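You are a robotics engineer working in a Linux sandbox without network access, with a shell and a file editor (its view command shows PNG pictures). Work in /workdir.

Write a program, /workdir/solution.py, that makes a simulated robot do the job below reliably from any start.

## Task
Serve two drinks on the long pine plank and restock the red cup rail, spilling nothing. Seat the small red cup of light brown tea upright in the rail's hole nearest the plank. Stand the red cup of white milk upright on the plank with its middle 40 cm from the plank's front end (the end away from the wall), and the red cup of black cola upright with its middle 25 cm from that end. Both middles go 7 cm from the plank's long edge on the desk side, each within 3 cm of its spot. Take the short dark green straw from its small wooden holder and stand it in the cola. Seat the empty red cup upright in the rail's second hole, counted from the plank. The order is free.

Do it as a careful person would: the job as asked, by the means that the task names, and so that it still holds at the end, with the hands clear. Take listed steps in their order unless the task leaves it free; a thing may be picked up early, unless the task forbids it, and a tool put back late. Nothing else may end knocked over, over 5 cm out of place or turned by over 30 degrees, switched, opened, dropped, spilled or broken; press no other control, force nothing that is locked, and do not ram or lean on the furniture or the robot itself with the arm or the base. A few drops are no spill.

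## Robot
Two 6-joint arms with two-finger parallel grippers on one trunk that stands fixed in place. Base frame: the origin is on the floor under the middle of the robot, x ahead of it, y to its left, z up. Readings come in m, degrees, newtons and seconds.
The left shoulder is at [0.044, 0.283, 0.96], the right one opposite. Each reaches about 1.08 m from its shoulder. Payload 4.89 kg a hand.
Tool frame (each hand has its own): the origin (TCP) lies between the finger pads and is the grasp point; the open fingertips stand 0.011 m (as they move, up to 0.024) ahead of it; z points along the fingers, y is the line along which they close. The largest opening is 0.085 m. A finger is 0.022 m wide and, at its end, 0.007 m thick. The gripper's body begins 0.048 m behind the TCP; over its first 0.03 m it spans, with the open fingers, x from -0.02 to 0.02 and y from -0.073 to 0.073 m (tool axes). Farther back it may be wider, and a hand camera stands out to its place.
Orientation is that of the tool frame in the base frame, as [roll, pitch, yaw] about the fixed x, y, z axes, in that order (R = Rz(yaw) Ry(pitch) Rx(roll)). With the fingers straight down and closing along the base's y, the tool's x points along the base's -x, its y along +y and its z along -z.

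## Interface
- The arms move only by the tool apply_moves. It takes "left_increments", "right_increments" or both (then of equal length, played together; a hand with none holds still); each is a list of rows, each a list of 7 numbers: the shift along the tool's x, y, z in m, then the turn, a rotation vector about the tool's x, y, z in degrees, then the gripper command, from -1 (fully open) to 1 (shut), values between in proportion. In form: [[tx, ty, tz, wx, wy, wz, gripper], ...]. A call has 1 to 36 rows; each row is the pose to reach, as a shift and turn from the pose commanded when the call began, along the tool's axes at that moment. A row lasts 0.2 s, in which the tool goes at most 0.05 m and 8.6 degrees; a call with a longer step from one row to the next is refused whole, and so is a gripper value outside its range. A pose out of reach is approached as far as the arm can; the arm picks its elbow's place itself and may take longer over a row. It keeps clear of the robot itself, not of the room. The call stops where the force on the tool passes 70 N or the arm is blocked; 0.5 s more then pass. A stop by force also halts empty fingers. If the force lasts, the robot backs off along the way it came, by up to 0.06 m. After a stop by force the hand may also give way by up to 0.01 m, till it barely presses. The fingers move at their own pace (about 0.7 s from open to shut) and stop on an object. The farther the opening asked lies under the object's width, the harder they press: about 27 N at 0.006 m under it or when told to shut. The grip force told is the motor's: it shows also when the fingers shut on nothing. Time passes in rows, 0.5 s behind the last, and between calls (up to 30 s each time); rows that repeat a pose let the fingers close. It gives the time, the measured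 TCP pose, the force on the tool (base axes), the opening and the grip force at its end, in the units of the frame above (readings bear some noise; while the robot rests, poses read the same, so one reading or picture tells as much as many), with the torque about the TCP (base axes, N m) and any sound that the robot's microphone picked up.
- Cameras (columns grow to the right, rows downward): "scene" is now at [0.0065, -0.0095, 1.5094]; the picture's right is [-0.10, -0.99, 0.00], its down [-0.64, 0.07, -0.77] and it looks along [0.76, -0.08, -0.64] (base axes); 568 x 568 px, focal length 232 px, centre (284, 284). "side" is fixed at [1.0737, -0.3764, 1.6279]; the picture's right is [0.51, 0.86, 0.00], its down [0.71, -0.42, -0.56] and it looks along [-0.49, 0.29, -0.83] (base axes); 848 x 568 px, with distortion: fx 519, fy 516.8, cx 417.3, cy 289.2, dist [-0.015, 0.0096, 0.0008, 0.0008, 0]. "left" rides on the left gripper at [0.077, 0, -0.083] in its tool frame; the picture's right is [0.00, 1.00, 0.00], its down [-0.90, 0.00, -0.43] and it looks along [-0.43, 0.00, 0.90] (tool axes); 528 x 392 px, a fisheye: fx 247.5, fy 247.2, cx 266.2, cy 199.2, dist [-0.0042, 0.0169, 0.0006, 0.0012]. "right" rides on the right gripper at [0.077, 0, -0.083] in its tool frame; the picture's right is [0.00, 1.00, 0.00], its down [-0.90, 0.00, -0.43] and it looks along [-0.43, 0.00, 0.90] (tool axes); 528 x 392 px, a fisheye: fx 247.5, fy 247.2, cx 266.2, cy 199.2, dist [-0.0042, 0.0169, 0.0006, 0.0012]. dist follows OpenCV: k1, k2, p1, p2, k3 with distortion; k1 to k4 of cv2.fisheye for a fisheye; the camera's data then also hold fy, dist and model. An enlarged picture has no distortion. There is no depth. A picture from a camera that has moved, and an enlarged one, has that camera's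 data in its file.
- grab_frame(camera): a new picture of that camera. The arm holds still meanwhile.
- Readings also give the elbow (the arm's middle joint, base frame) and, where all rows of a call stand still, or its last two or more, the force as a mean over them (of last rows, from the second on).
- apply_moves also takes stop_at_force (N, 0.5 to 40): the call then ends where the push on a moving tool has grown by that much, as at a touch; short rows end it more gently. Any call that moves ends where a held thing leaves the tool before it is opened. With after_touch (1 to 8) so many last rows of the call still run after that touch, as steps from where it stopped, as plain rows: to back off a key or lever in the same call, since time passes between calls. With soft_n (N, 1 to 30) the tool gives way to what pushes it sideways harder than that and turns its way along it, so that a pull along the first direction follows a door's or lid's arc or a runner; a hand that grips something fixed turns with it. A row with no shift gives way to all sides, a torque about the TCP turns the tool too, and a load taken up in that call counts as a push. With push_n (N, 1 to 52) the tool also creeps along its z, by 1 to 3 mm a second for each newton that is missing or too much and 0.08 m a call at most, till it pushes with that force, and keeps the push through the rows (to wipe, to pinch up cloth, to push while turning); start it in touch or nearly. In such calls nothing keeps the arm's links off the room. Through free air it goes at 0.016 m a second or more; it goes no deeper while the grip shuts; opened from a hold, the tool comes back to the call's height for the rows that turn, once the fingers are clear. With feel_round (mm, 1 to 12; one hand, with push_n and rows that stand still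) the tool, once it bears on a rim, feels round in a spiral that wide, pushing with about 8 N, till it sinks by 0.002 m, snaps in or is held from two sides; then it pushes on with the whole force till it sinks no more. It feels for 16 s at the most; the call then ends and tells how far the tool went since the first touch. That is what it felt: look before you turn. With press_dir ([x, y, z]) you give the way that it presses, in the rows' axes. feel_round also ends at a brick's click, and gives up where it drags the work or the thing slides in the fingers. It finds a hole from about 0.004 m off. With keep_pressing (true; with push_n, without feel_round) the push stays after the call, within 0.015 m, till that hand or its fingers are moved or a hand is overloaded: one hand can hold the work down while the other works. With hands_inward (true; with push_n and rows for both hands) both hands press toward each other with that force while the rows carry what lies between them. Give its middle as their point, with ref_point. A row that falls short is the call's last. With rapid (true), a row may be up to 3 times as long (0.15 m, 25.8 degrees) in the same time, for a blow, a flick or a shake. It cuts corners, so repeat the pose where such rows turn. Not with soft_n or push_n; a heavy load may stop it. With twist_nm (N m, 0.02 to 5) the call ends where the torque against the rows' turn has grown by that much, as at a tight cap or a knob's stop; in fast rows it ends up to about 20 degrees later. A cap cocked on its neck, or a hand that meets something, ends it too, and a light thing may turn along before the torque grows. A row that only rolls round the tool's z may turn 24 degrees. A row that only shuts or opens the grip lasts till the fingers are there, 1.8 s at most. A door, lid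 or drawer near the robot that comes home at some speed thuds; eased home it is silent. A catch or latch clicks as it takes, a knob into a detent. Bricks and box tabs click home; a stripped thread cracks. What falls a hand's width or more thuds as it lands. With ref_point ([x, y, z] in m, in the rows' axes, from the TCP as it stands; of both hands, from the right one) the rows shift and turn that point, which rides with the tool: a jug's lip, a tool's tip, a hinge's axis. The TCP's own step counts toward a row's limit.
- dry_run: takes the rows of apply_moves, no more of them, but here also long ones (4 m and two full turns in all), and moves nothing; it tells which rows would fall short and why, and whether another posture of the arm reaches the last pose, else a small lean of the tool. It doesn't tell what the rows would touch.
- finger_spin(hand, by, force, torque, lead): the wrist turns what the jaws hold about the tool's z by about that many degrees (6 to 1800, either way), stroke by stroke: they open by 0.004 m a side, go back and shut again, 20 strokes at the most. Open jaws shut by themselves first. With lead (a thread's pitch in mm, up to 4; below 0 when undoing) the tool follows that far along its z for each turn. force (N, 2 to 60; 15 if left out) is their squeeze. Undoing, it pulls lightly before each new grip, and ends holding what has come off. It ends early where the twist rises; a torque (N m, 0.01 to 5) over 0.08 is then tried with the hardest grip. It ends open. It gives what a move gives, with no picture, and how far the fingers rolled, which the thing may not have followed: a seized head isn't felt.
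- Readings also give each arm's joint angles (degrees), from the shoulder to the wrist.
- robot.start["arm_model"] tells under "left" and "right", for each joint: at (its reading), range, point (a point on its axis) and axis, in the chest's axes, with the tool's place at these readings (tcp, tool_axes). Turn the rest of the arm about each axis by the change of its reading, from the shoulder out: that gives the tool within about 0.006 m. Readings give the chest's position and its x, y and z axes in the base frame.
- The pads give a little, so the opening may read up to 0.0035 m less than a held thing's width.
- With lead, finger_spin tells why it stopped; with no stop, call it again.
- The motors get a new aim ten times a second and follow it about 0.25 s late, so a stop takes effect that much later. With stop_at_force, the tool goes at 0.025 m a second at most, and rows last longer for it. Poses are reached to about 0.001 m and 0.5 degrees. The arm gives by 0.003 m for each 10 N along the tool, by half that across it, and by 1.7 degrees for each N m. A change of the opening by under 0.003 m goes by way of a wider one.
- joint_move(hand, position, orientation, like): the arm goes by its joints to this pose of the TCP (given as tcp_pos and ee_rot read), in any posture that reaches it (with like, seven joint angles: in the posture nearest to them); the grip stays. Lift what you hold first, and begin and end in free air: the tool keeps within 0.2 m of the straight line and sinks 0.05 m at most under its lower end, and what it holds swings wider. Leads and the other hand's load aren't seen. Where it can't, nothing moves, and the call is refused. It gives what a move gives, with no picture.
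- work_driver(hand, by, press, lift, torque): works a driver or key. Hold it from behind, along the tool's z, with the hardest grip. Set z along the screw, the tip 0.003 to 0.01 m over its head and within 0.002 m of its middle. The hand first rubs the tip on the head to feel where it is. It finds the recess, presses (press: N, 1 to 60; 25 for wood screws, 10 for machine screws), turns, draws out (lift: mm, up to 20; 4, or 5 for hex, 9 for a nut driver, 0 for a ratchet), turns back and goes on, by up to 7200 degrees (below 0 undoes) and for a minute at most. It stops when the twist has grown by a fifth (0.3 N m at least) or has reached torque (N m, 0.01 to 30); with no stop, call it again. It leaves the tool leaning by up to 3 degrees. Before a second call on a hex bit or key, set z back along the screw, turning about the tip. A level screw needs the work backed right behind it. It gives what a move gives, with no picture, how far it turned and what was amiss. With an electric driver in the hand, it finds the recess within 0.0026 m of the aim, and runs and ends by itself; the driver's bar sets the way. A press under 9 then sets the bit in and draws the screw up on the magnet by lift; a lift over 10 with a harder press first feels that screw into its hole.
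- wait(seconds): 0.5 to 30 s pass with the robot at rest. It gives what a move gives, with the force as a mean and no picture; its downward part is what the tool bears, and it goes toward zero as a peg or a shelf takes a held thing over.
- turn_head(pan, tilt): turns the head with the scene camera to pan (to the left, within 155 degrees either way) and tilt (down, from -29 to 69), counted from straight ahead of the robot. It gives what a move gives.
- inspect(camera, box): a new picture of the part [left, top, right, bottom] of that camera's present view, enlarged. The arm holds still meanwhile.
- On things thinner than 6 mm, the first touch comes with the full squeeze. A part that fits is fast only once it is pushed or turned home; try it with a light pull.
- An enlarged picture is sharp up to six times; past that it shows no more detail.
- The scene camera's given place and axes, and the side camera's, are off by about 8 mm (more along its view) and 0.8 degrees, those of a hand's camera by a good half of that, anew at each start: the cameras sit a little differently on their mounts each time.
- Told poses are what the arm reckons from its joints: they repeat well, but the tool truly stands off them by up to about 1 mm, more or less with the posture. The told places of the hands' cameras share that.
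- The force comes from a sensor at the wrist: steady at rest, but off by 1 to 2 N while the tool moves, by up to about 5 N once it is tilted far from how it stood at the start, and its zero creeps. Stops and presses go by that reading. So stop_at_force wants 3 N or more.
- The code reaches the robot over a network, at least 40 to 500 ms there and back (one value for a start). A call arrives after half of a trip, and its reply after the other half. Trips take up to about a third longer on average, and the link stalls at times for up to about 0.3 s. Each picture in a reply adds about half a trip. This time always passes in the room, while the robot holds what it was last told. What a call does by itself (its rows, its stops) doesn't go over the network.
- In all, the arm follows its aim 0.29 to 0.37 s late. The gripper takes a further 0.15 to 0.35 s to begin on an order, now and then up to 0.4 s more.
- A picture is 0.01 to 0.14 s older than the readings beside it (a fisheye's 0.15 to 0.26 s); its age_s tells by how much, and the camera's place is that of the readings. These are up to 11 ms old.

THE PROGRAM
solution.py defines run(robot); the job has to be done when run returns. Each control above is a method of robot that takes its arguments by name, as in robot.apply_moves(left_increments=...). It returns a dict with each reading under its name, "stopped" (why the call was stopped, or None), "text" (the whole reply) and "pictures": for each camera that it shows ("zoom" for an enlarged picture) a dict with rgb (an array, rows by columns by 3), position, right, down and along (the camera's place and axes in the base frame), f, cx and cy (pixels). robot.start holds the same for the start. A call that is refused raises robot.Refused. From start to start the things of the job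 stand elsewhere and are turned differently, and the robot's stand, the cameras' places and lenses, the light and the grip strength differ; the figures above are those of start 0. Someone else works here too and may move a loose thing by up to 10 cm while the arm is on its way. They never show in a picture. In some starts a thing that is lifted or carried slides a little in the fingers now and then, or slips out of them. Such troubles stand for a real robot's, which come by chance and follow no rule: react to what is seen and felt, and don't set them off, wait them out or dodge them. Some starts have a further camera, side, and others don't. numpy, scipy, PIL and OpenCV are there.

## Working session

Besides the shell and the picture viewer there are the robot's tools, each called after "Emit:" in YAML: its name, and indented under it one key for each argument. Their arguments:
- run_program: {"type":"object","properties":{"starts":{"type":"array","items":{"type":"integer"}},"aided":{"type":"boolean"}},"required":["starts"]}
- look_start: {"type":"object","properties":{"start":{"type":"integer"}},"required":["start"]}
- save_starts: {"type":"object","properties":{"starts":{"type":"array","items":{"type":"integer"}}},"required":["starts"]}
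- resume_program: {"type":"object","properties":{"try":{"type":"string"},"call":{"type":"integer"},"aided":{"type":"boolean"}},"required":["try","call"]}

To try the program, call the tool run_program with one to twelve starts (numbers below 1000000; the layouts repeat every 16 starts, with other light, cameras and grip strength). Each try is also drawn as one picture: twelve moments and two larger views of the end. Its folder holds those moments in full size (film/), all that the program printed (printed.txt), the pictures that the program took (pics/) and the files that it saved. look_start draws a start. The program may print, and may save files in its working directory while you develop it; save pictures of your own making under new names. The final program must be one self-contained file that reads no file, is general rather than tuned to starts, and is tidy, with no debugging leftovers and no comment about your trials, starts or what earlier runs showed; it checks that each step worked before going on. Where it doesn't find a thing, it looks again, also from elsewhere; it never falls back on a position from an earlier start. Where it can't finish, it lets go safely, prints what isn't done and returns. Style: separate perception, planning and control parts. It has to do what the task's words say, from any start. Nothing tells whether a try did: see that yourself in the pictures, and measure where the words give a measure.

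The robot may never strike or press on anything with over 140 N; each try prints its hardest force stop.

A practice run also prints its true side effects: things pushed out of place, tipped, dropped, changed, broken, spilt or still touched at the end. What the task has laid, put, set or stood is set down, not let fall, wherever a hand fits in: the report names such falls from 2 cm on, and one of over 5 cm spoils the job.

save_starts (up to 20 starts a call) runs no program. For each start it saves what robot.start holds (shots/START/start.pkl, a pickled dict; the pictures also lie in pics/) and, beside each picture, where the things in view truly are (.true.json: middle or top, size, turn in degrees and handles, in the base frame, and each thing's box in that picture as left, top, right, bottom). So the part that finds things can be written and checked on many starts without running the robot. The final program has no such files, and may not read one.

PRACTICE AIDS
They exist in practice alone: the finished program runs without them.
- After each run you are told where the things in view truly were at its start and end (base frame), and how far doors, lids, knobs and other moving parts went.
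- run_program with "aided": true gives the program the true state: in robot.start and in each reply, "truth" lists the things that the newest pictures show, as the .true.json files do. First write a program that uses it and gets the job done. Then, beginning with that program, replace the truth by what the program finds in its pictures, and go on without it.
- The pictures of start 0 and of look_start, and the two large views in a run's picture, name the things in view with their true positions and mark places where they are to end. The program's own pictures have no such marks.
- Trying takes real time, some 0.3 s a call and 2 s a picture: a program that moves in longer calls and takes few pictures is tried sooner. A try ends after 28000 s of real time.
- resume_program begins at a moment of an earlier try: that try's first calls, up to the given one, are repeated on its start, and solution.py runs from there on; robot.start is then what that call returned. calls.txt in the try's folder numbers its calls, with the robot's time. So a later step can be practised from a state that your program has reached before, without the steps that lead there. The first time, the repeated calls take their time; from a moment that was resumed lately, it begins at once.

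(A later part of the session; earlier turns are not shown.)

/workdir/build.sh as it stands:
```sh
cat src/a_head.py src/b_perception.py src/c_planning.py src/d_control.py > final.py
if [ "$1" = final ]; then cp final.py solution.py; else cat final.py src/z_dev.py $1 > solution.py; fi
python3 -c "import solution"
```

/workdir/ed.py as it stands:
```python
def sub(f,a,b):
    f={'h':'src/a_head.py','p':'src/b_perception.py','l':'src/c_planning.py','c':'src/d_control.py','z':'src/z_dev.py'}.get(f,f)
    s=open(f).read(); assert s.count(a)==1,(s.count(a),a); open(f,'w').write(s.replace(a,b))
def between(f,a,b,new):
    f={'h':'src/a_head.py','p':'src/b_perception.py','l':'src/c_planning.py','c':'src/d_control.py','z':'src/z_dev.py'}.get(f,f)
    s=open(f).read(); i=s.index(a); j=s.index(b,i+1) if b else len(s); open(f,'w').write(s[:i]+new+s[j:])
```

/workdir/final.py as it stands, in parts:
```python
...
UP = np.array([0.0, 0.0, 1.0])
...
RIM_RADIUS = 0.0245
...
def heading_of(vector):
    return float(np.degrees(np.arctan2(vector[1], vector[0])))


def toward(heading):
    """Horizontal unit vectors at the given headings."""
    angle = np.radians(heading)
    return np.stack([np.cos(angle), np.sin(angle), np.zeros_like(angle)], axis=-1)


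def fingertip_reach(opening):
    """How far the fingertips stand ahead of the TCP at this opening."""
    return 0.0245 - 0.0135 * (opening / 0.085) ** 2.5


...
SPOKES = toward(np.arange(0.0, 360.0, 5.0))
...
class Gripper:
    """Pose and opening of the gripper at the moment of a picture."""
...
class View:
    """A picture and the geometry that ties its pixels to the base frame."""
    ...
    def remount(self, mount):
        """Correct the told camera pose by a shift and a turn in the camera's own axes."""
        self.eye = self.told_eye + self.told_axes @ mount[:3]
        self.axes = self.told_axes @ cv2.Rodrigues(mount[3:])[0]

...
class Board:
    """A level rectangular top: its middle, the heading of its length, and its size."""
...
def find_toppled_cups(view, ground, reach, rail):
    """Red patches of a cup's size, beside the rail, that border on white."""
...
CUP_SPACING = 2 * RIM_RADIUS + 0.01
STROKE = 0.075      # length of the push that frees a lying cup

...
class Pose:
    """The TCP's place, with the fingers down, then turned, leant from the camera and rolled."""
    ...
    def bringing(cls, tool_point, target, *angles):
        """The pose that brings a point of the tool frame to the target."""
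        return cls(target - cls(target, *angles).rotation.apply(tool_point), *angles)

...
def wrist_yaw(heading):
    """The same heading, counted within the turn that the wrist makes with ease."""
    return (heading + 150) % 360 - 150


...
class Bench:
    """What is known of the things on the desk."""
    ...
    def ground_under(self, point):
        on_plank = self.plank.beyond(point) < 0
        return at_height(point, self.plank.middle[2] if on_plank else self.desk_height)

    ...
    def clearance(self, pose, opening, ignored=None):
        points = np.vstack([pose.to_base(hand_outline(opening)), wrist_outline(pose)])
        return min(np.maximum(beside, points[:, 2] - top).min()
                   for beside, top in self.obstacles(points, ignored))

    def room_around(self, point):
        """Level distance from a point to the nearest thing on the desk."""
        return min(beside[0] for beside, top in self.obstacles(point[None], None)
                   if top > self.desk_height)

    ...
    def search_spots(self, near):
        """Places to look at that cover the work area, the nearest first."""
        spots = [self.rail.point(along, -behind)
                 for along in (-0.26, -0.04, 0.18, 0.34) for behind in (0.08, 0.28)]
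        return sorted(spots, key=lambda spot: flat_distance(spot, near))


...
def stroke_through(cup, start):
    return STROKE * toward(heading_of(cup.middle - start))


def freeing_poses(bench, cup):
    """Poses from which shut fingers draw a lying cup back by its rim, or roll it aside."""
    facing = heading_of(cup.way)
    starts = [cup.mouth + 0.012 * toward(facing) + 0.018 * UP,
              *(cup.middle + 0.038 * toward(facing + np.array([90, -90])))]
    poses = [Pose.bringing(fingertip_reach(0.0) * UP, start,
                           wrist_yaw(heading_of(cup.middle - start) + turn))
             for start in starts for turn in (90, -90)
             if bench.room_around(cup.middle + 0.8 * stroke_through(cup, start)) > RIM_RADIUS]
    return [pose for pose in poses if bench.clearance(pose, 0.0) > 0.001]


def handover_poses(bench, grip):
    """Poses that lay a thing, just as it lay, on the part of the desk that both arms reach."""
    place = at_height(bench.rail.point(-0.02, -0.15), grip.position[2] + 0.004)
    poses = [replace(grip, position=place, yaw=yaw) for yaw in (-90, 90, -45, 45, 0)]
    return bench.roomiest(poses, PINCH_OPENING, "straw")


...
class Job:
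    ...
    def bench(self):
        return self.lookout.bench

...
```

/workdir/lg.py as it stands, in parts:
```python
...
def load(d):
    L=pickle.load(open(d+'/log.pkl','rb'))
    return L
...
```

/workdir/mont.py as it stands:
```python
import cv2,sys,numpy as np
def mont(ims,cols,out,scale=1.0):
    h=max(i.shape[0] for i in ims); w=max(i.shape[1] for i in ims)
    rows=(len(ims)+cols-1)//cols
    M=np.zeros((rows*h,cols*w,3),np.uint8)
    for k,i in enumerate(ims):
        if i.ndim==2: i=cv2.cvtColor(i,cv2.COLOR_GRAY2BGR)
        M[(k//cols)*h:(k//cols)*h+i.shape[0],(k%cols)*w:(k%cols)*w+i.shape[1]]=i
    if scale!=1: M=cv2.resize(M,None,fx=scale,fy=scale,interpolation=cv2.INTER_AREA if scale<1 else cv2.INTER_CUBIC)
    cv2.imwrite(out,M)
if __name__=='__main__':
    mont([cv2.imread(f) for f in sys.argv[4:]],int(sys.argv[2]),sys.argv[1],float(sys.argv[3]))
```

```bash
cd /workdir && ls -d runs/051* && for d in runs/051*; do echo == $d; cat $d/printed.txt | cut -c1-160 | head -20; grep -n "sight_toppled_cup" $d/trace.txt | grep pic | tail -3; done; cat sheet.py
```

```text
runs/051_start11
runs/051_start12
runs/051_start3
runs/051_start9
== runs/051_start11
Setback: no clear pose is in reach.
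COULD NOT SET UP rail
SERVED rail try 0
CRASH Traceback (most recent call last):
<run_path>.OutOfReach: no clear pose is in reach

During handling of the above exception, another exception occurred:

Traceback (most recent call last):
IndexError: list index out of range

273:  pic54 _run>push>sight_toppled_cup
284:  pic55 serve>serve_cup>right_cup>sight_toppled_cup
287:  pic56 serve>serve_cup>right_cup>sight_toppled_cup
== runs/051_start12
Setback: no clear pose is in reach.
COULD NOT SET UP rail
SERVED rail try 0
CRASH Traceback (most recent call last):
<run_path>.OutOfReach: no clear pose is in reach

During handling of the above exception, another exception occurred:

Traceback (most recent call last):
IndexError: list index out of range

292:  pic57 serve>serve_cup>right_cup>sight_toppled_cup
297:  pic58 serve>serve_cup>right_cup>sight_toppled_cup
303:  pic59 serve>serve_cup>right_cup>sight_toppled_cup
== runs/051_start3
Setback: no toppled cup is in view.
COULD NOT SET UP rail
Setback: no toppled cup is in view.
SERVED rail try 0
Setback: faces -38.
COULD NOT SET UP plank
SERVED plank try 0
295:  pic59 _run>push>sight_toppled_cup
300:  pic60 serve>serve_cup>right_cup>sight_toppled_cup
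303:  pic61 serve>serve_cup>right_cup>sight_toppled_cup
== runs/051_start9
Setback: no toppled cup is in view.
COULD NOT SET UP rail
Setback: no toppled cup is in view.
Setback: the empty cup is not seen under the hand.
SERVED rail try 1
Setback: no toppled cup is in view.
COULD NOT SET UP plank
Setback: no toppled cup is in view.
SERVED plank try 0
471:  pic87 serve>serve_cup>right_cup>sight_toppled_cup
478:  pic88 serve>serve_cup>right_cup>sight_toppled_cup
481:  pic89 serve>serve_cup>right_cup>sight_toppled_cup
import sys,glob
from PIL import Image, ImageDraw
def sheet(d,names,out,cols=4,w=330,h=260):
    fs=[glob.glob(f'{d}/pics/{n}*.png')[0] for n in names]
    o=Image.new('RGB',(cols*w,-(-len(fs)//cols)*h))
    for i,f in enumerate(fs):
        im=Image.open(f).convert('RGB'); im.thumbnail((w,h)); ImageDraw.Draw(im).text((3,3),f.split('/')[-1],fill='yellow'); o.paste(im,(i%cols*w,i//cols*h))
    o.save(out)
def names(d,lo,hi=9999): return [n for n in sorted(f.split('/')[-1][:3] for f in glob.glob(d+'/pics/*.png')) if lo<=int(n)<=hi]
if __name__=='__main__':
    d=glob.glob('runs/'+sys.argv[1])[0]; sheet(d,names(d,int(sys.argv[2]),int(sys.argv[3])),sys.argv[4],6,220,180)
```

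```bash
cd /workdir && ls runs/051_start11/pics | tail -6; ls runs/051_start12/pics | tail -6; python3 - <<'E'
from PIL import Image
import glob
o=Image.new('RGB',(1200,900))
for r,d in enumerate(('runs/051_start11','runs/051_start12')):
    fs=sorted(glob.glob(d+'/pics/*.png'))[-3:]
    for i,f in enumerate(fs):
        im=Image.open(f).convert('RGB'); im.thumbnail((400,450)); o.paste(im,(400*i,450*r))
o.save('v_051.png')
E
tail -12 runs/051_start11/calls.txt | cut -c1-150; tail -12 runs/051_start12/calls.txt | cut -c1-150; sed -n '280,296p' runs/051_start11/trace.txt | cut -c1-170;  sed -n '296,310p' runs/051_start12/trace.txt | cut -c1-170; ls *.py
```

```text
344_right.json
344_right.png
349_zoom.json
349_zoom.png
350_right.json
350_right.png
363_right.json
363_right.png
370_zoom.json
370_zoom.png
371_right.json
371_right.png
299 473.6 s apply_moves
300 476.5 s apply_moves
301 476.6 s dry_run
302 479.5 s apply_moves
303 481.6 s apply_moves
304 481.7 s grab_frame
305 481.9 s dry_run
306 485.2 s apply_moves
307 487.1 s apply_moves
308 487.2 s inspect
309 487.4 s grab_frame
310 489.4 s apply_moves
318 516.5 s dry_run
319 519.8 s apply_moves
320 520.0 s grab_frame
321 520.4 s dry_run
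322 520.6 s dry_run
323 520.9 s dry_run
324 521.1 s dry_run
325 524.3 s apply_moves
326 526.1 s apply_moves
327 526.3 s inspect
328 526.6 s grab_frame
329 528.5 s apply_moves
#299 474s _run>push>feel (644.5 -49.0 782.6) w0.0 f29.3 F[-0.1, 1.8, -0.3] J[21, 41, 0, 89, 130, 90, 0]  
#300 476s serve_cup>right_cup>sight_toppled_cup>move (644.2 -49.3 927.0) w0.0 f28.9 F[-0.3, 0.0, 0.1] J[21, 30, 0, 82, 113, 90, 0]  
#302 480s serve_cup>right_cup>sight_toppled_cup>move (589.5 85.8 990.8) w0.0 f28.3 F[-0.4, 0.0, 0.0] J[33, 41, 0, 53, 82, 92, -10]  
#303 482s serve_cup>right_cup>sight_toppled_cup>set_opening (589.5 85.7 990.8) w75.1 f0.1 F[-0.4, 0.0, -0.1] J[33, 41, 0, 53, 82, 92, -10]  
  pic55 serve>serve_cup>right_cup>sight_toppled_cup
#306 485s serve_cup>right_cup>sight_toppled_cup>move (710.4 -65.6 926.7) w75.1 f0.1 F[-1.2, 0.5, 0.1] J[19, 44, 0, 58, 91, 94, -24]  
#307 487s serve_cup>right_cup>sight_toppled_cup>move (711.2 -65.5 896.3) w75.1 f0.0 F[-1.0, 0.3, 0.0] J[19, 45, 0, 60, 95, 94, -24]  
  pic56 serve>serve_cup>right_cup>sight_toppled_cup
#310 489s right_cup>fc>free_cup>move (710.5 -65.4 927.2) w75.1 f0.0 F[-0.6, 0.5, -0.2] J[19, 44, 0, 58, 91, 94, -24]  
CRASH Traceback (most recent call last):
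  File "solution.py", line 1513, in fc
    try: of(cup)
         ~~^^^^^
  File "solution.py", line 1306, in free_cup
    start = arm.go_over(starts, bench.travel_height)
  File "solution.py", line 984, in go_over
    raise OutOfReach("no clear pose is in reach")
#319 520s serve_cup>right_cup>sight_toppled_cup>move (781.6 33.0 997.9) w75.2 f0.1 F[-1.0, 1.1, -0.4] J[22, 46, 0, 48, 104, 88, -9]  
  pic58 serve>serve_cup>right_cup>sight_toppled_cup
  dry serve_cup>right_cup>sight_toppled_cup>can_reach right hand would fall short: row 3, 4, 5 (row 3: joint 3 at its end (1 is at the shoulder); short by
  dry serve_cup>right_cup>sight_toppled_cup>can_reach right hand would fall short: row 3, 4, 5 (row 3: joint 3 at its end (1 is at the shoulder); short by
  dry serve_cup>right_cup>sight_toppled_cup>can_reach right hand would fall short: row 5 (row 5: joint 3 at its end (1 is at the shoulder); short by 0.028
#325 524s serve_cup>right_cup>sight_toppled_cup>move (886.7 -94.0 926.1) w75.2 f0.1 F[-1.3, 1.2, -0.1] J[12, 55, 0, 42, 107, 88, -8]  
#326 526s serve_cup>right_cup>sight_toppled_cup>move (886.7 -93.9 909.3) w75.2 f0.1 F[-1.5, 1.0, 0.4] J[12, 55, 0, 44, 109, 88, -9]  
  pic59 serve>serve_cup>right_cup>sight_toppled_cup
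#329 528s right_cup>fc>free_cup>move (885.8 -93.9 925.9) w75.2 f0.0 F[-1.0, 1.0, -0.2] J[12, 55, 0, 42, 107, 88, -8]  
CRASH Traceback (most recent call last):
  File "solution.py", line 1513, in fc
    try: of(cup)
         ~~^^^^^
  File "solution.py", line 1306, in free_cup
    start = arm.go_over(starts, bench.travel_height)
aided1.py
base.py
chk131.py
chk131b.py
chk146.py
chk146c.py
chk146d.py
chk147.py
chk_all.py
chk_cont.py
chk_cont2.py
chk_held.py
dump.py
e1.py
e10.py
e11.py
e12.py
e13.py
e14.py
e2.py
e3.py
e4.py
e5.py
e6.py
e7.py
e8.py
e9.py
ed.py
exp.py
exp10.py
exp11.py
exp12.py
exp13.py
exp14.py
exp15.py
exp16.py
exp17.py
exp2.py
exp3.py
exp4.py
exp5.py
exp6.py
exp7.py
exp8.py
exp9.py
final.py
final_old.py
lg.py
mont.py
quiet.py
sheet.py
showlog.py
sim_straw.py
sl.py
solution.py
stat_straw.py
t1.py
t10.py
t2.py
t3.py
t4.py
t5.py
t6.py
t7.py
t8.py
t9.py
```

View /workdir/v_051.png

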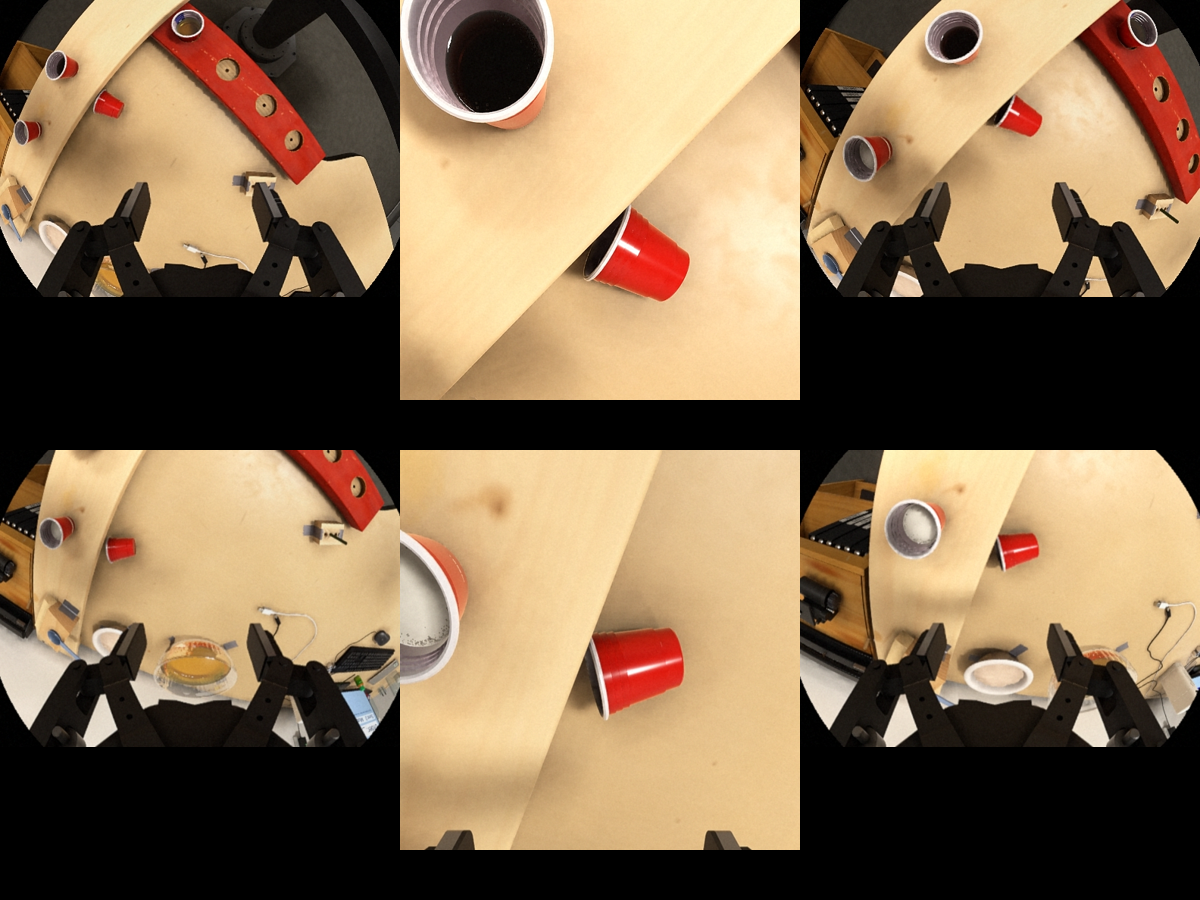

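```bash
cd /workdir && mkdir -p bak && rm -rf bak/src_run052 && cp -r src bak/src_run052 && cp final.py bak/final_run052.py && cat exp17.py && python3 - <<'E'
from ed import *
sub('l','''    starts = [cup.mouth + 0.012 * toward(facing) + 0.018 * UP,
              *(cup.middle + 0.038 * toward(facing + np.array([90, -90])))]
''','''    starts = [cup.mouth + 0.012 * toward(facing) + 0.018 * UP,
              *(cup.middle + 0.039 * toward(facing + np.array([90, -90, 104, -104, 118, -118])))]
''')
sub('l','''if bench.room_around(cup.middle + 0.8 * stroke_through(cup, start)) > RIM_RADIUS]''','''if bench.room_around(cup.middle + 0.8 * stroke_through(cup, start)) > 0.02]''')
s=open('src/c_planning.py').read()
open('src/c_planning.py','w').write(s.rstrip('\n')+'\n\n\n')
E
sh build.sh final; grep -n -B4 -A2 "^# Control" final.py; grep -n "_run>push" runs/051_start12/trace.txt | tail -3 | cut -c1-120; sed -n '286,292p' runs/051_start12/trace.txt | cut -c1-120
```

```text
_dev=run
def run(robot):
    st=dict(robot.start); st['pictures']={s:robot.grab_frame(camera=s)['pictures'][s] for s in('left','right')}
    class P:
        start=st; Refused=robot.Refused
        def __getattr__(s,n): return getattr(robot,n)
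    def fh(s): s.bench.holder=s.bench.rail.point(0.146,-0.103)-0.01*UP
    Job.find_holder=fh
    _dev(P())
879-    return bench.roomiest(poses, PINCH_OPENING, "cola")
880-
881-
882-# --------------------------------------------------------------------------------------------
883:# Control: moving, gripping and checking
884-# --------------------------------------------------------------------------------------------
885-
279:#298 485s _run>push>feel (751.3 86.0 782.7) w0.0 f21.0 F[-0.4, 0.9, 0.5] J[27, 62, 0, 47, 109, 90, -6]  
280:#299 491s _run>push>feel (795.7 19.1 782.7) w0.0 f21.4 F[-0.3, 1.3, -0.3] J[21, 62, 0, 47, 109, 90, -11]  
281:#300 498s _run>push>feel (839.2 -47.7 782.8) w0.0 f20.7 F[-0.8, 1.2, 0.5] J[16, 63, 0, 44, 108, 90, -17]  
  dry serve_cup>right_cup>sight_toppled_cup>can_reach right hand would fall short: row 2, 3, 4, 5 (row 2: joint 3 at its
  dry serve_cup>right_cup>sight_toppled_cup>can_reach right hand would fall short: row 3, 4, 5 (row 3: joint 3 at its en
  dry serve_cup>right_cup>sight_toppled_cup>can_reach right hand would fall short: row 5 (row 5: joint 3 at its end (1 i
#310 511s serve_cup>right_cup>sight_toppled_cup>move (586.3 247.5 997.8) w75.2 f0.0 F[-1.1, 1.0, 0.3] J[42, 46, 0, 48, 1
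  pic56 serve>serve_cup>right_cup>sight_toppled_cup
#313 515s serve_cup>right_cup>sight_toppled_cup>move (641.1 -133.5 990.8) w75.2 f0.0 F[0.2, 1.0, 0.2] J[16, 28, 0, 74, 9
  pic57 serve>serve_cup>right_cup>sight_toppled_cup
```

```bash
cd /workdir && sed -n '282,284p' runs/051_start12/trace.txt | cut -c1-120; sh build.sh exp17.py
```

```text
#301 500s serve_cup>right_cup>sight_toppled_cup>move (839.3 -47.5 926.3) w0.0 f21.1 F[-0.7, 1.4, -0.3] J[16, 58, 0, 33, 
#303 504s serve_cup>right_cup>sight_toppled_cup>move (641.6 86.6 990.7) w0.0 f20.4 F[0.1, 1.4, 0.3] J[31, 49, 0, 39, 76,
#304 507s serve_cup>right_cup>sight_toppled_cup>set_opening (641.7 86.5 990.7) w75.2 f0.0 F[0.1, 1.0, 0.2] J[31, 49, 0, 
```

Emit:
resume_program:
  try: "051_start11"
  call: 303

```text
start 11: the program ran to its end; ended at 1159 s after 560 calls; force stops 0; side effects: none; picture: runs/053_start11/film.png
truly, at the start (base frame, m): blue-marked cup middle [0.552, -0.151, 0.832], turned 0.0 degrees; fourth cup rail hole top [0.467, -0.065, 0.775], turned -90.0 degrees; cup middle [0.469, 0.028, 0.799], turned 10.0 degrees; serving plank top [0.7, -0.18, 0.808], turned -90.0 degrees; cup middle [0.463, 0.116, 0.799], turned -40.0 degrees; short stirring straw middle [0.571, 0.225, 0.791], turned -50.0 degrees; cup middle [0.626, 0.055, 0.774], turned 26.0 degrees; third cup rail hole top [0.469, 0.028, 0.775], turned -90.0 degrees; straw holder middle [0.568, 0.229, 0.764], turned -50.0 degrees; usb connector middle [0.788, 0.253, 0.755], turned -74.0 degrees; barrel connector middle [0.792, 0.298, 0.755], turned -115.0 degrees
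truly, at the end (base frame, m): blue-marked cup middle [0.467, -0.066, 0.799], turned 0.0 degrees; fourth cup rail hole top [0.467, -0.065, 0.775], turned -90.0 degrees; cup middle [0.802, -0.181, 0.832], turned 11.0 degrees; serving plank top [0.7, -0.18, 0.808], turned -90.0 degrees; cup middle [0.652, -0.181, 0.832], turned -39.0 degrees; short stirring straw middle [0.652, -0.18, 0.847], turned -39.0 degrees; cup middle [0.588, -0.009, 0.77], turned -171.0 degrees; third cup rail hole top [0.469, 0.028, 0.775], turned -90.0 degrees
truly, parts that move: tripod head knob turns from 0 (shut) to 270 (open) degrees: 0 at the start, 0 to 0 on the way, 0 at the end; tripod head plate turns from 0 (shut) to 180 (open) degrees: 0 at the start, 0 to 0 on the way, 0 at the end
Setback: the milk cup already stands on the spot.
Setback: the empty cup is not standing anywhere in view.
Setback: the empty cup is not standing anywhere in view.
Setback: the empty cup is not standing anywhere in view.
Setback: the lying cup could not be pushed free.
Setback: the empty cup is not standing anywhere in view.
Setback: no clear pose is in reach.
Setback: the empty cup is not standing anywhere in view.
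Setback: no clear pose is in reach.
Setback: the empty cup is not standing anywhere in view.
Setback: the empty cup is not standing anywhere in view.
Not done: empty.
```

Emit:
resume_program:
  try: "051_start12"
  call: 313

```text
start 12: the program ran to its end; ended at 1161 s after 649 calls; force stops 0; side effects: none; picture: runs/054_start12/film.png
truly, at the start (base frame, m): blue-marked cup middle [0.587, -0.209, 0.832], turned -142.0 degrees; fourth cup rail hole top [0.517, -0.065, 0.775], turned -90.0 degrees; cup middle [0.519, 0.028, 0.799], turned 10.0 degrees; serving plank top [0.75, -0.18, 0.808], turned -90.0 degrees; cup middle [0.513, 0.116, 0.799], turned -40.0 degrees; short stirring straw middle [0.621, 0.225, 0.791], turned -50.0 degrees; cup middle [0.68, 0.082, 0.774], turned 46.0 degrees; third cup rail hole top [0.519, 0.028, 0.775], turned -90.0 degrees; straw holder middle [0.618, 0.229, 0.764], turned -50.0 degrees; usb connector middle [0.838, 0.253, 0.755], turned -74.0 degrees; barrel connector middle [0.842, 0.298, 0.755], turned -115.0 degrees
truly, at the end (base frame, m): blue-marked cup middle [0.517, -0.066, 0.799], turned -142.0 degrees; fourth cup rail hole top [0.517, -0.065, 0.775], turned -90.0 degrees; cup middle [0.852, -0.18, 0.832], turned 11.0 degrees; serving plank top [0.75, -0.18, 0.808], turned -90.0 degrees; cup middle [0.702, -0.179, 0.832], turned -37.0 degrees; short stirring straw middle [0.701, -0.18, 0.847], turned -38.0 degrees; cup middle [0.864, -0.079, 0.77], turned -153.0 degrees; third cup rail hole top [0.519, 0.028, 0.775], turned -90.0 degrees
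truly, parts that move: tripod head plate turns from 0 (shut) to 180 (open) degrees: 0 at the start, 0 to 0 on the way, 0 at the end; tripod head knob turns from 0 (shut) to 270 (open) degrees: 0 at the start, 0 to 0 on the way, 0 at the end
Setback: the milk cup already stands on the spot.
Setback: no clear pose is in reach.
Setback: the empty cup is not standing anywhere in view.
Setback: no clear pose is in reach.
Setback: the empty cup is not standing anywhere in view.
Setback: no clear pose is in reach.
Setback: the empty cup is not standing anywhere in view.
Setback: no clear pose is in reach.
Setback: the empty cup is not standing anywhere in view.
Setback: no clear pose is in reach.
Setback: the empty cup is not standing anywhere in view.
Setback: no clear pose is in reach.
Setback: the empty cup is not standing anywhere in view.
Setback: no clear pose is in reach.
Setback: the empty cup is not standing anywhere in view.
Not done: empty.
```

```bash
cd /workdir && grep -E "free_cup|Setback|pinch" runs/053_start11/trace.txt | cut -c1-190 | head -70; python3 - <<'E'
import pickle,cv2,numpy as np
from PIL import Image, ImageDraw
L=[l for l in pickle.load(open('runs/053_start11/log.pkl','rb')) if 'sight_toppled' in l['tag']]
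print(len(L))
o=Image.new('RGB',(1500,900))
for i,l in enumerate(L[:15]):
    im=Image.fromarray(cv2.imdecode(l['pic']['rgb'],1)); im.thumbnail((300,300)); o.paste(im,(300*(i%5),300*(i//5)))
o.save('v_053.png')
E
```

```text
Setback: the milk cup already stands on the spot.
#55 557s serve_cup>right_cup>free_cup>move (710.2 -65.6 924.1) w85.2 f0.1 F[0.3, 0.1, -0.1] J[19, 44, 0, 58, 91, 94, -24]  
#57 560s serve_cup>right_cup>free_cup>move (622.7 -88.2 924.8) w85.2 f0.1 F[0.2, 0.4, 0.0] J[18, 26, 0, 89, 116, 90, -79]  
#58 562s serve_cup>right_cup>free_cup>set_opening (622.7 -88.2 924.8) w0.0 f33.4 F[0.2, 0.5, -0.4] J[18, 26, 0, 89, 116, 90, -79]  
#59 565s serve_cup>right_cup>free_cup>move (623.0 -88.1 832.6) w0.0 f33.0 F[-0.8, -0.4, -0.3] J[18, 33, 0, 95, 127, 90, -79]  
#60 570s serve_cup>right_cup>free_cup>feel (622.4 -88.1 792.5) w0.0 f33.3 F[-0.2, -0.3, 0.2] J[18, 36, 0, 96, 132, 90, -79]  
#61 577s serve_cup>right_cup>free_cup>feel (697.1 -78.0 792.7) w0.0 f32.9 F[0.7, 0.4, -0.4] J[17, 43, 0, 82, 125, 90, -80]  
Setback: the empty cup is not standing anywhere in view.
#143 666s take_straw>pinch_or_fetch>pinch>move (573.5 226.8 964.5) w74.8 f0.0 F[0.1, 0.2, -1.3] J[41, 39, 0, 70, 129, 86, -9]  
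#145 668s take_straw>pinch_or_fetch>pinch>move (568.0 221.7 964.5) w74.8 f0.0 F[1.0, 0.9, -1.0] J[41, 38, 0, 72, 130, 86, -9]  
#146 670s pinch_or_fetch>pinch>pinch>set_opening (568.0 221.8 964.4) w24.0 f0.1 F[0.0, 0.4, -0.7] J[41, 38, 0, 72, 130, 86, -9]  
#147 673s pinch_or_fetch>pinch>pinch>move (568.3 221.8 858.6) w24.0 f0.0 F[0.1, 0.0, -0.7] J[41, 44, 0, 77, 142, 86, -9]  
#148 677s pinch_or_fetch>pinch>pinch>feel (568.1 221.9 828.0) w24.0 f0.1 F[0.4, 0.6, -0.8] J[41, 47, 0, 78, 145, 86, -9]  
#149 679s pinch_or_fetch>pinch>pinch>set_opening (568.0 221.9 828.0) w6.0 f38.4 F[0.2, 0.5, -0.5] J[41, 47, 0, 78, 145, 86, -9]  
#173 718s serve_cup>right_cup>free_cup>move (771.3 -48.6 924.9) w75.1 f0.1 F[-0.1, 0.1, 0.7] J[19, 55, 0, 37, 82, 95, -25]  
#175 723s serve_cup>right_cup>free_cup>move (762.0 -55.3 925.2) w75.1 f0.0 F[0.2, 0.1, 0.1] J[17, 44, 0, 59, 104, 89, 88]  
#176 726s serve_cup>right_cup>free_cup>set_opening (762.0 -55.3 925.2) w0.0 f33.1 F[0.1, 0.1, 0.2] J[17, 44, 0, 59, 104, 89, 88]  
#177 728s serve_cup>right_cup>free_cup>move (762.0 -54.9 833.7) w0.0 f33.0 F[-0.3, -0.1, 0.5] J[17, 49, 0, 65, 114, 89, 88]  
#178 733s serve_cup>right_cup>free_cup>feel (761.9 -54.7 793.3) w0.0 f33.0 F[-0.2, -0.1, 0.1] J[17, 52, 0, 66, 118, 89, 88]  
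#179 741s serve_cup>right_cup>free_cup>feel (691.8 -79.5 793.1) w0.0 f33.1 F[0.8, -0.5, -0.1] J[17, 43, 0, 83, 126, 89, 87]  
Setback: the empty cup is not standing anywhere in view.
#240 803s serve_cup>right_cup>free_cup>move (706.3 -67.4 924.1) w75.1 f0.1 F[0.1, -0.4, -0.5] J[19, 43, 0, 59, 92, 95, -24]  
#242 809s serve_cup>right_cup>free_cup>move (702.1 -79.9 924.5) w75.1 f0.0 F[0.2, 0.7, -0.1] J[17, 35, 0, 75, 110, 89, 101]  
#243 811s serve_cup>right_cup>free_cup>set_opening (702.0 -79.9 924.4) w0.0 f32.3 F[-0.1, 0.6, -0.3] J[17, 35, 0, 75, 110, 89, 101]  
#244 814s serve_cup>right_cup>free_cup>move (702.1 -80.1 833.1) w0.0 f31.8 F[0.2, -0.3, -0.4] J[17, 41, 0, 80, 121, 89, 101]  
#245 819s serve_cup>right_cup>free_cup>feel (701.9 -79.8 792.9) w0.0 f31.9 F[-0.4, -0.1, 0.2] J[17, 44, 0, 81, 125, 89, 101]  
#246 826s serve_cup>right_cup>free_cup>feel (627.7 -87.6 792.9) w0.0 f31.4 F[0.5, -0.1, 0.0] J[18, 36, 0, 95, 132, 89, 102]  
Setback: the empty cup is not standing anywhere in view.
#307 889s serve_cup>right_cup>free_cup>move (630.7 -66.8 924.3) w75.1 f0.1 F[-0.1, 0.4, -0.2] J[22, 34, 0, 74, 98, 94, -22]  
#309 896s serve_cup>right_cup>free_cup>move (635.6 -91.2 924.6) w75.1 f0.0 F[0.2, -0.2, -0.1] J[18, 27, 0, 88, 115, 90, 120]  
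#310 898s serve_cup>right_cup>free_cup>set_opening (635.6 -91.2 924.6) w0.0 f30.6 F[0.3, -0.3, -0.2] J[18, 27, 0, 88, 115, 90, 120]  
#311 901s serve_cup>right_cup>free_cup>move (635.8 -91.2 832.7) w0.0 f31.3 F[0.4, -0.6, -0.2] J[18, 34, 0, 93, 127, 90, 120]  
#312 905s serve_cup>right_cup>free_cup>feel (635.8 -91.4 792.9) w0.0 f30.5 F[0.0, 0.1, 0.1] J[18, 37, 0, 94, 131, 90, 120]  
#313 913s serve_cup>right_cup>free_cup>feel (572.1 -77.0 793.6) w0.0 f30.9 F[0.8, 0.1, -0.1] J[21, 32, 0, 103, 135, 90, 123] STOP stopped in row 33 (right hand): the force on the tool change
Setback: the lying cup could not be pushed free.
Setback: the empty cup is not standing anywhere in view.
#376 976s serve_cup>right_cup>free_cup>move (575.7 -48.5 924.3) w75.1 f0.0 F[-0.2, 0.0, -0.3] J[25, 29, 0, 82, 100, 94, -19]  
Setback: no clear pose is in reach.
Setback: the empty cup is not standing anywhere in view.
#437 1031s serve_cup>right_cup>free_cup>move (576.1 -48.3 923.8) w75.1 f0.0 F[0.2, -0.4, 0.0] J[25, 30, 0, 82, 100, 94, -19]  
Setback: no clear pose is in reach.
Setback: the empty cup is not standing anywhere in view.
#498 1086s serve_cup>right_cup>free_cup>move (575.8 -47.4 924.3) w75.1 f0.1 F[-0.2, 0.3, -0.4] J[25, 29, 0, 82, 100, 94, -19]  
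#500 1092s serve_cup>right_cup>free_cup>move (529.8 -95.8 923.9) w75.1 f0.0 F[0.6, 0.4, 0.0] J[21, 16, 0, 104, 121, 90, -128]  
#501 1094s serve_cup>right_cup>free_cup>set_opening (529.8 -95.8 923.9) w0.0 f31.1 F[0.7, 0.4, -0.7] J[21, 16, 0, 104, 121, 90, -128]  
#502 1096s serve_cup>right_cup>free_cup>move (529.9 -95.8 854.6) w0.0 f31.5 F[0.2, 0.7, -0.3] J[21, 22, 0, 109, 131, 90, -128]  
#503 1101s serve_cup>right_cup>free_cup>feel (529.7 -95.6 815.0) w0.0 f31.7 F[0.2, 0.2, 0.3] J[21, 25, 0, 110, 136, 90, -128]  
#504 1109s serve_cup>right_cup>free_cup>feel (566.7 -30.7 814.9) w0.0 f31.3 F[-0.3, 0.5, -0.6] J[25, 33, 0, 98, 131, 90, -124]  
Setback: the empty cup is not standing anywhere in view.
14
```

View /workdir/v_053.png

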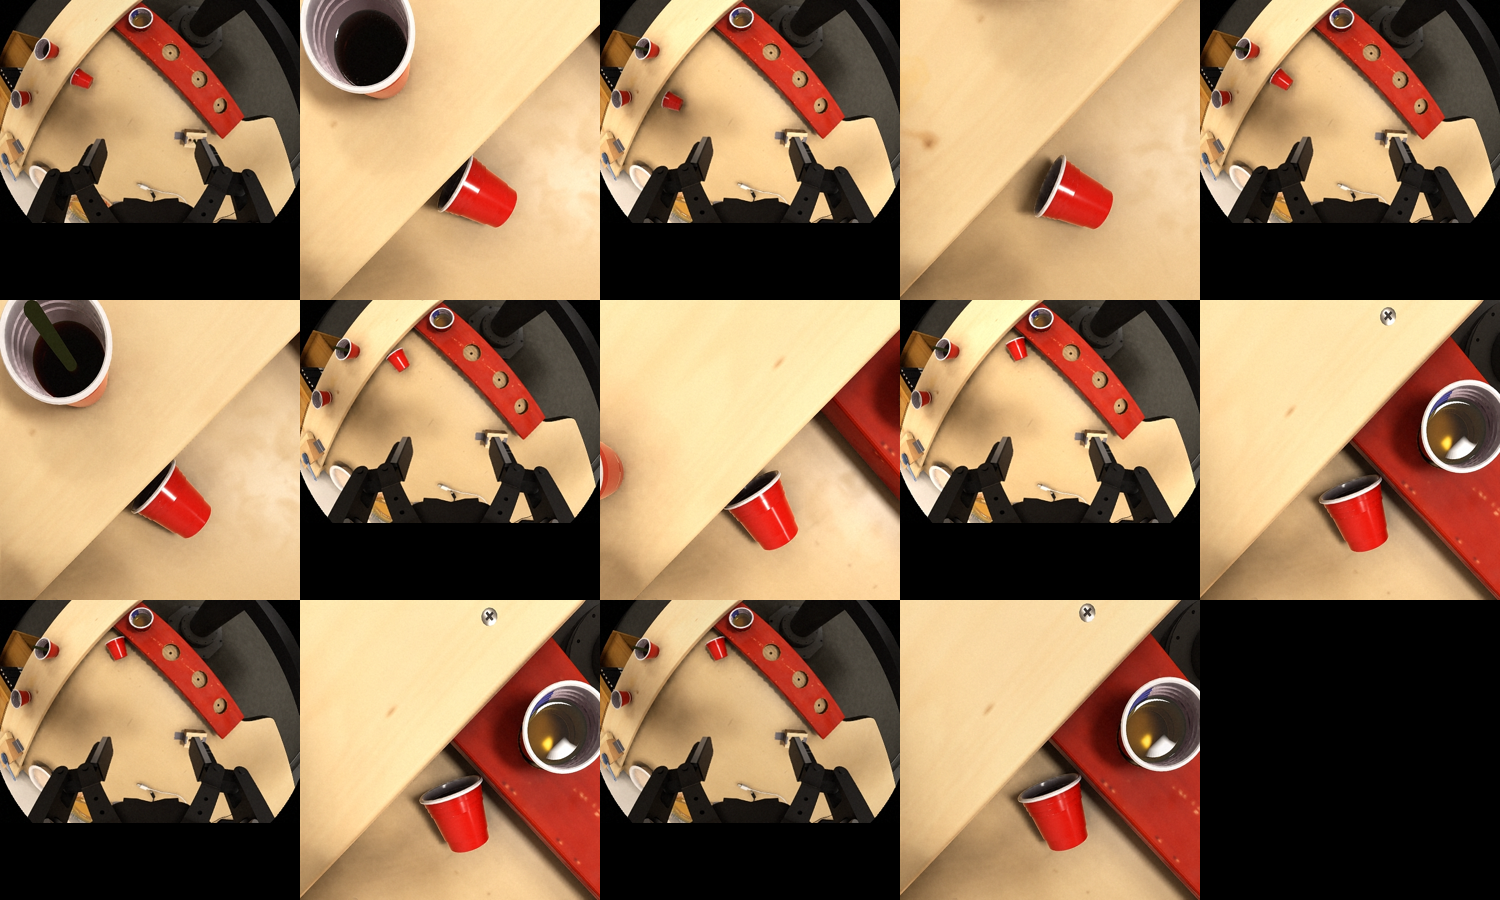

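```bash
cd /workdir && grep -E "free_cup|Setback|right_cup>pinch|fetch" runs/054_start12/trace.txt | cut -c1-190 | head -14; sed -n 1,200p runs/054_start12/trace.txt | grep -E "contents_of|calibrate|Setback" | head
```

```text
Setback: the milk cup already stands on the spot.
#67 598s serve_cup>right_cup>free_cup>move (885.5 -94.8 924.3) w85.1 f0.1 F[-1.2, 1.3, -0.8] J[12, 55, 0, 43, 108, 88, -9]  
Setback: no clear pose is in reach.
Setback: the empty cup is not standing anywhere in view.
#148 687s take_straw>pinch_or_fetch>pinch>move (623.1 226.8 964.3) w85.1 f0.2 F[-2.0, 2.0, -0.7] J[39, 43, 0, 62, 125, 86, -9]  
#150 689s take_straw>pinch_or_fetch>pinch>move (616.9 221.5 964.3) w85.1 f0.0 F[-1.5, 1.3, -0.4] J[39, 42, 0, 64, 126, 86, -9]  
#151 692s pinch_or_fetch>pinch>pinch>set_opening (617.0 221.5 964.3) w24.0 f0.0 F[-1.5, 1.5, -0.5] J[39, 42, 0, 64, 126, 86, -9]  
#152 694s pinch_or_fetch>pinch>pinch>move (617.3 221.7 858.9) w24.0 f0.1 F[-1.7, 1.4, 0.1] J[39, 48, 0, 70, 138, 86, -9]  
#153 698s pinch_or_fetch>pinch>pinch>feel (617.5 221.4 827.9) w24.4 f0.0 F[-1.3, 1.4, 0.0] J[39, 50, 0, 71, 141, 86, -9]  
#154 700s pinch_or_fetch>pinch>pinch>set_opening (617.5 221.4 827.9) w5.9 f24.5 F[-1.8, 1.4, -0.1] J[39, 50, 0, 71, 141, 86, -9]  
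#201 762s serve_cup>right_cup>free_cup>move (885.1 -95.1 924.5) w75.7 f0.1 F[-1.5, 1.5, -0.1] J[12, 55, 0, 43, 108, 88, -9]  
Setback: no clear pose is in reach.
Setback: the empty cup is not standing anywhere in view.
#280 833s serve_cup>right_cup>free_cup>move (884.8 -94.5 924.5) w75.7 f0.1 F[-1.6, 1.3, -0.3] J[12, 54, 0, 43, 108, 88, -9]  
    calibrate_mount (2.3 4.9 -9.1 -0.5 16.3 -2.6) 0.22 [6, 2, 7, 6, 4]
    contents_of tea(516.7 -64.8 824.6)
    contents_of cola(701.1 -177.7 855.6)
    contents_of tea(516.6 -64.7 824.5)
    contents_of milk(851.3 -177.9 856.0)
Setback: the milk cup already stands on the spot.
    contents_of cola(701.0 -177.8 855.4)
Setback: no clear pose is in reach.
Setback: the empty cup is not standing anywhere in view.
    contents_of cola(701.3 -177.8 855.3)
```

```bash
cd /workdir && cat lg.py; grep -n "find_plank" runs/054_start12/trace.txt; cat > chk54.py <<'E'
import pickle,cv2,numpy as np
from final import *
def view(l):
    p=dict(l['pic']); p['rgb']=cv2.imdecode(p['rgb'],1); v=View(p,Gripper(l['tcp'],l['rot'],l['width'])); v.remount(l['mount']); return v
L=[l for l in pickle.load(open('runs/054_start12/log.pkl','rb')) if 'sight_toppled' in l['tag']]
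rail=Board(np.array([0.517,0.083,0.788]),90,0.39,0.092); plank=Board(np.array([0.75,-0.179,0.808]),0,0.6,0.14)
b=Bench(rail,plank,[],{'milk':np.array([.851,-.178,.856]),'cola':np.array([.701,-.178,.856])})
spots=b.search_spots(rail.middle)
for i,l in enumerate(L[:6]):
    v=view(l)
    if v.fisheye is not None:
        for seen in find_toppled_cups(v,b.ground_under(spots[i]),0.2,rail): print(i,'seen',seen,b.ground_under(spots[i])); g=b.ground_under(seen.mouth)
    else:
        for cup in find_toppled_cups(v,g,0.075,rail): print(i,'closer',g,cup,len(freeing_poses(b,cup)))
E
python3 chk54.py
```

```text
import pickle,sys,cv2,numpy as np
from final import *
from mont import mont
def load(d):
    L=pickle.load(open(d+'/log.pkl','rb'))
    return L
def V(e):
    v=View(dict(e['pic'],rgb=cv2.imdecode(e['pic']['rgb'],1)),Gripper(e['tcp'],e['rot'],e['width'])); v.remount(e['mount']); return v
def mm(v): return '('+' '.join(f'{x*1000:.1f}' for x in v)+')'
def bgr(e,label=''):
    im=np.ascontiguousarray(cv2.imdecode(e['pic']['rgb'],1)[...,::-1]); cv2.putText(im,label,(5,18),0,0.6,(0,255,0),2); return im
if __name__=='__main__':
    ims=[]
    for a in sys.argv[3:]:
        d,ks=a.split(':'); L=load('runs/'+d)
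        ims+=[bgr(L[int(k)],k+' '+L[int(k)]['tag'].split('>')[-1]) for k in ks.split(',')]
    mont(ims,int(sys.argv[1]),'v/a.png',float(sys.argv[2]))
16:    find_plank (749.8 -178.6 804.3) 0.19 0.1401
3 seen ToppledCup(mouth=array([ 0.8769457 , -0.09775972,  0.7732    ]), way=array([ 0.61652387, -0.76386533,  0.190809  ])) [0.797 0.043 0.75 ]
4 closer [ 0.8769457  -0.09775972  0.75      ] ToppledCup(mouth=array([ 0.88100491, -0.09289482,  0.7732    ]), way=array([ 0.77600758, -0.601169  ,  0.190809  ])) 0
```

```bash
cd /workdir && python3 - <<'E'
from ed import *
between('l','def freeing_poses','def handover_poses','''def freeing_poses(bench, cup):
    """Poses from which shut fingers push a lying cup; those that win it the most room first."""
    def room_won(start):
        end = cup.middle + 0.8 * stroke_through(cup, start)
        return bench.room_around(end) - bench.room_around(cup.middle)

    before_rim = cup.mouth + 0.012 * toward(heading_of(cup.way)) + 0.018 * UP
    starts = sorted([before_rim, *(cup.middle + 0.046 * SPOKES)], key=room_won, reverse=True)
    poses = [Pose.bringing(fingertip_reach(0.0) * UP, start,
                           wrist_yaw(heading_of(cup.middle - start) + turn))
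             for start in starts if room_won(start) > 0 for turn in (90, -90)]
    return [pose for pose in poses if bench.clearance(pose, 0.0) > 0.002]


''')
sub('l','STROKE = 0.075 ','STROKE = 0.085 ')
E
sh build.sh exp17.py; python3 chk54.py; cat runs/050*/calls.txt | head -3; grep -n "resum" -r runs/050*/printed.txt runs/050*/calls.txt | head; head -3 runs/050*/trace.txt | cut -c1-150; ls -d runs/050*
```

```text
3 seen ToppledCup(mouth=array([ 0.8769457 , -0.09775972,  0.7732    ]), way=array([ 0.61652387, -0.76386533,  0.190809  ])) [0.797 0.043 0.75 ]
4 closer [ 0.8769457  -0.09775972  0.75      ] ToppledCup(mouth=array([ 0.88100491, -0.09289482,  0.7732    ]), way=array([ 0.77600758, -0.601169  ,  0.190809  ])) 16
1 0.3 s dry_run
2 4.2 s apply_moves
3 4.6 s grab_frame
#2 879s rest>move L(419.7 520.3 1149.6) w85.3 f0.1 F[-0.3, 0.1, 0.0] J[-36, -19, 0, 105, 85, 90, -36]  
#5 886s survey>move (627.5 25.7 1056.6) w84.8 f0.0 F[-0.2, 0.0, 0.3] J[26, 35, 0, 55, 83, 86, 26]  
#6 888s survey>move (627.4 25.5 1054.7) w84.8 f0.0 F[-0.4, 0.2, 0.2] J[26, 35, 0, 54, 82, 86, 25]  
runs/050_start154
```

Emit:
resume_program:
  try: "051_start11"
  call: 303

```text
start 11: the program ran to its end; ended at 1229 s after 634 calls; force stops 0; side effects: none; picture: runs/055_start11/film.png
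truly, at the start (base frame, m): blue-marked cup middle [0.552, -0.151, 0.832], turned 0.0 degrees; fourth cup rail hole top [0.467, -0.065, 0.775], turned -90.0 degrees; cup middle [0.469, 0.028, 0.799], turned 10.0 degrees; serving plank top [0.7, -0.18, 0.808], turned -90.0 degrees; cup middle [0.463, 0.116, 0.799], turned -40.0 degrees; short stirring straw middle [0.571, 0.225, 0.791], turned -50.0 degrees; cup middle [0.626, 0.055, 0.774], turned 26.0 degrees; third cup rail hole top [0.469, 0.028, 0.775], turned -90.0 degrees; straw holder middle [0.568, 0.229, 0.764], turned -50.0 degrees; usb connector middle [0.788, 0.253, 0.755], turned -74.0 degrees; barrel connector middle [0.792, 0.298, 0.755], turned -115.0 degrees
truly, at the end (base frame, m): blue-marked cup middle [0.467, -0.066, 0.799], turned 0.0 degrees; fourth cup rail hole top [0.467, -0.065, 0.775], turned -90.0 degrees; cup middle [0.802, -0.181, 0.832], turned 11.0 degrees; serving plank top [0.7, -0.18, 0.808], turned -90.0 degrees; cup middle [0.652, -0.181, 0.832], turned -39.0 degrees; short stirring straw middle [0.651, -0.18, 0.847], turned -39.0 degrees; cup middle [0.594, -0.089, 0.77], turned 142.0 degrees; third cup rail hole top [0.469, 0.028, 0.775], turned -90.0 degrees
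truly, parts that move: tripod head knob turns from 0 (shut) to 270 (open) degrees: 0 at the start, 0 to 0 on the way, 0 at the end; tripod head plate turns from 0 (shut) to 180 (open) degrees: 0 at the start, 0 to 0 on the way, 0 at the end
Setback: the milk cup already stands on the spot.
Setback: the empty cup is not standing anywhere in view.
Setback: the fingers closed on nothing.
Setback: the empty cup is not standing anywhere in view.
Setback: the fingers closed on nothing.
Setback: the empty cup is not standing anywhere in view.
Setback: the fingers closed on nothing.
Setback: the empty cup is not standing anywhere in view.
Setback: the fingers closed on nothing.
Setback: the empty cup is not standing anywhere in view.
Setback: the empty cup is not standing anywhere in view.
Setback: the empty cup is not standing anywhere in view.
Not done: empty.
```

Emit:
resume_program:
  try: "051_start12"
  call: 313

```text
start 12: the program ran to its end; ended at 1242 s after 726 calls; force stops 0; side effects: none; picture: runs/056_start12/film.png
truly, at the start (base frame, m): blue-marked cup middle [0.587, -0.209, 0.832], turned -142.0 degrees; fourth cup rail hole top [0.517, -0.065, 0.775], turned -90.0 degrees; cup middle [0.519, 0.028, 0.799], turned 10.0 degrees; serving plank top [0.75, -0.18, 0.808], turned -90.0 degrees; cup middle [0.513, 0.116, 0.799], turned -40.0 degrees; short stirring straw middle [0.621, 0.225, 0.791], turned -50.0 degrees; cup middle [0.68, 0.082, 0.774], turned 46.0 degrees; third cup rail hole top [0.519, 0.028, 0.775], turned -90.0 degrees; straw holder middle [0.618, 0.229, 0.764], turned -50.0 degrees; usb connector middle [0.838, 0.253, 0.755], turned -74.0 degrees; barrel connector middle [0.842, 0.298, 0.755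], turned -115.0 degrees
truly, at the end (base frame, m): blue-marked cup middle [0.517, -0.066, 0.799], turned -142.0 degrees; fourth cup rail hole top [0.517, -0.065, 0.775], turned -90.0 degrees; cup middle [0.852, -0.18, 0.832], turned 11.0 degrees; serving plank top [0.75, -0.18, 0.808], turned -90.0 degrees; cup middle [0.702, -0.179, 0.832], turned -37.0 degrees; short stirring straw middle [0.701, -0.178, 0.847], turned -38.0 degrees; cup middle [0.927, -0.054, 0.77], turned -160.0 degrees; third cup rail hole top [0.519, 0.028, 0.775], turned -90.0 degrees
truly, parts that move: tripod head knob turns from 0 (shut) to 270 (open) degrees: 0 at the start, 0 to 0 on the way, 0 at the end; tripod head plate turns from 0 (shut) to 180 (open) degrees: 0 at the start, 0 to 0 on the way, 0 at the end
Setback: the milk cup already stands on the spot.
Setback: the hand did not get where it was sent.
Setback: no clear pose is in reach.
Setback: the empty cup is not standing anywhere in view.
Setback: no clear pose is in reach.
Setback: the empty cup is not standing anywhere in view.
Setback: no clear pose is in reach.
Setback: the empty cup is not standing anywhere in view.
Setback: no clear pose is in reach.
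Setback: the empty cup is not standing anywhere in view.
Setback: no clear pose is in reach.
Setback: the empty cup is not standing anywhere in view.
Setback: no clear pose is in reach.
Setback: the empty cup is not standing anywhere in view.
Not done: empty.
```

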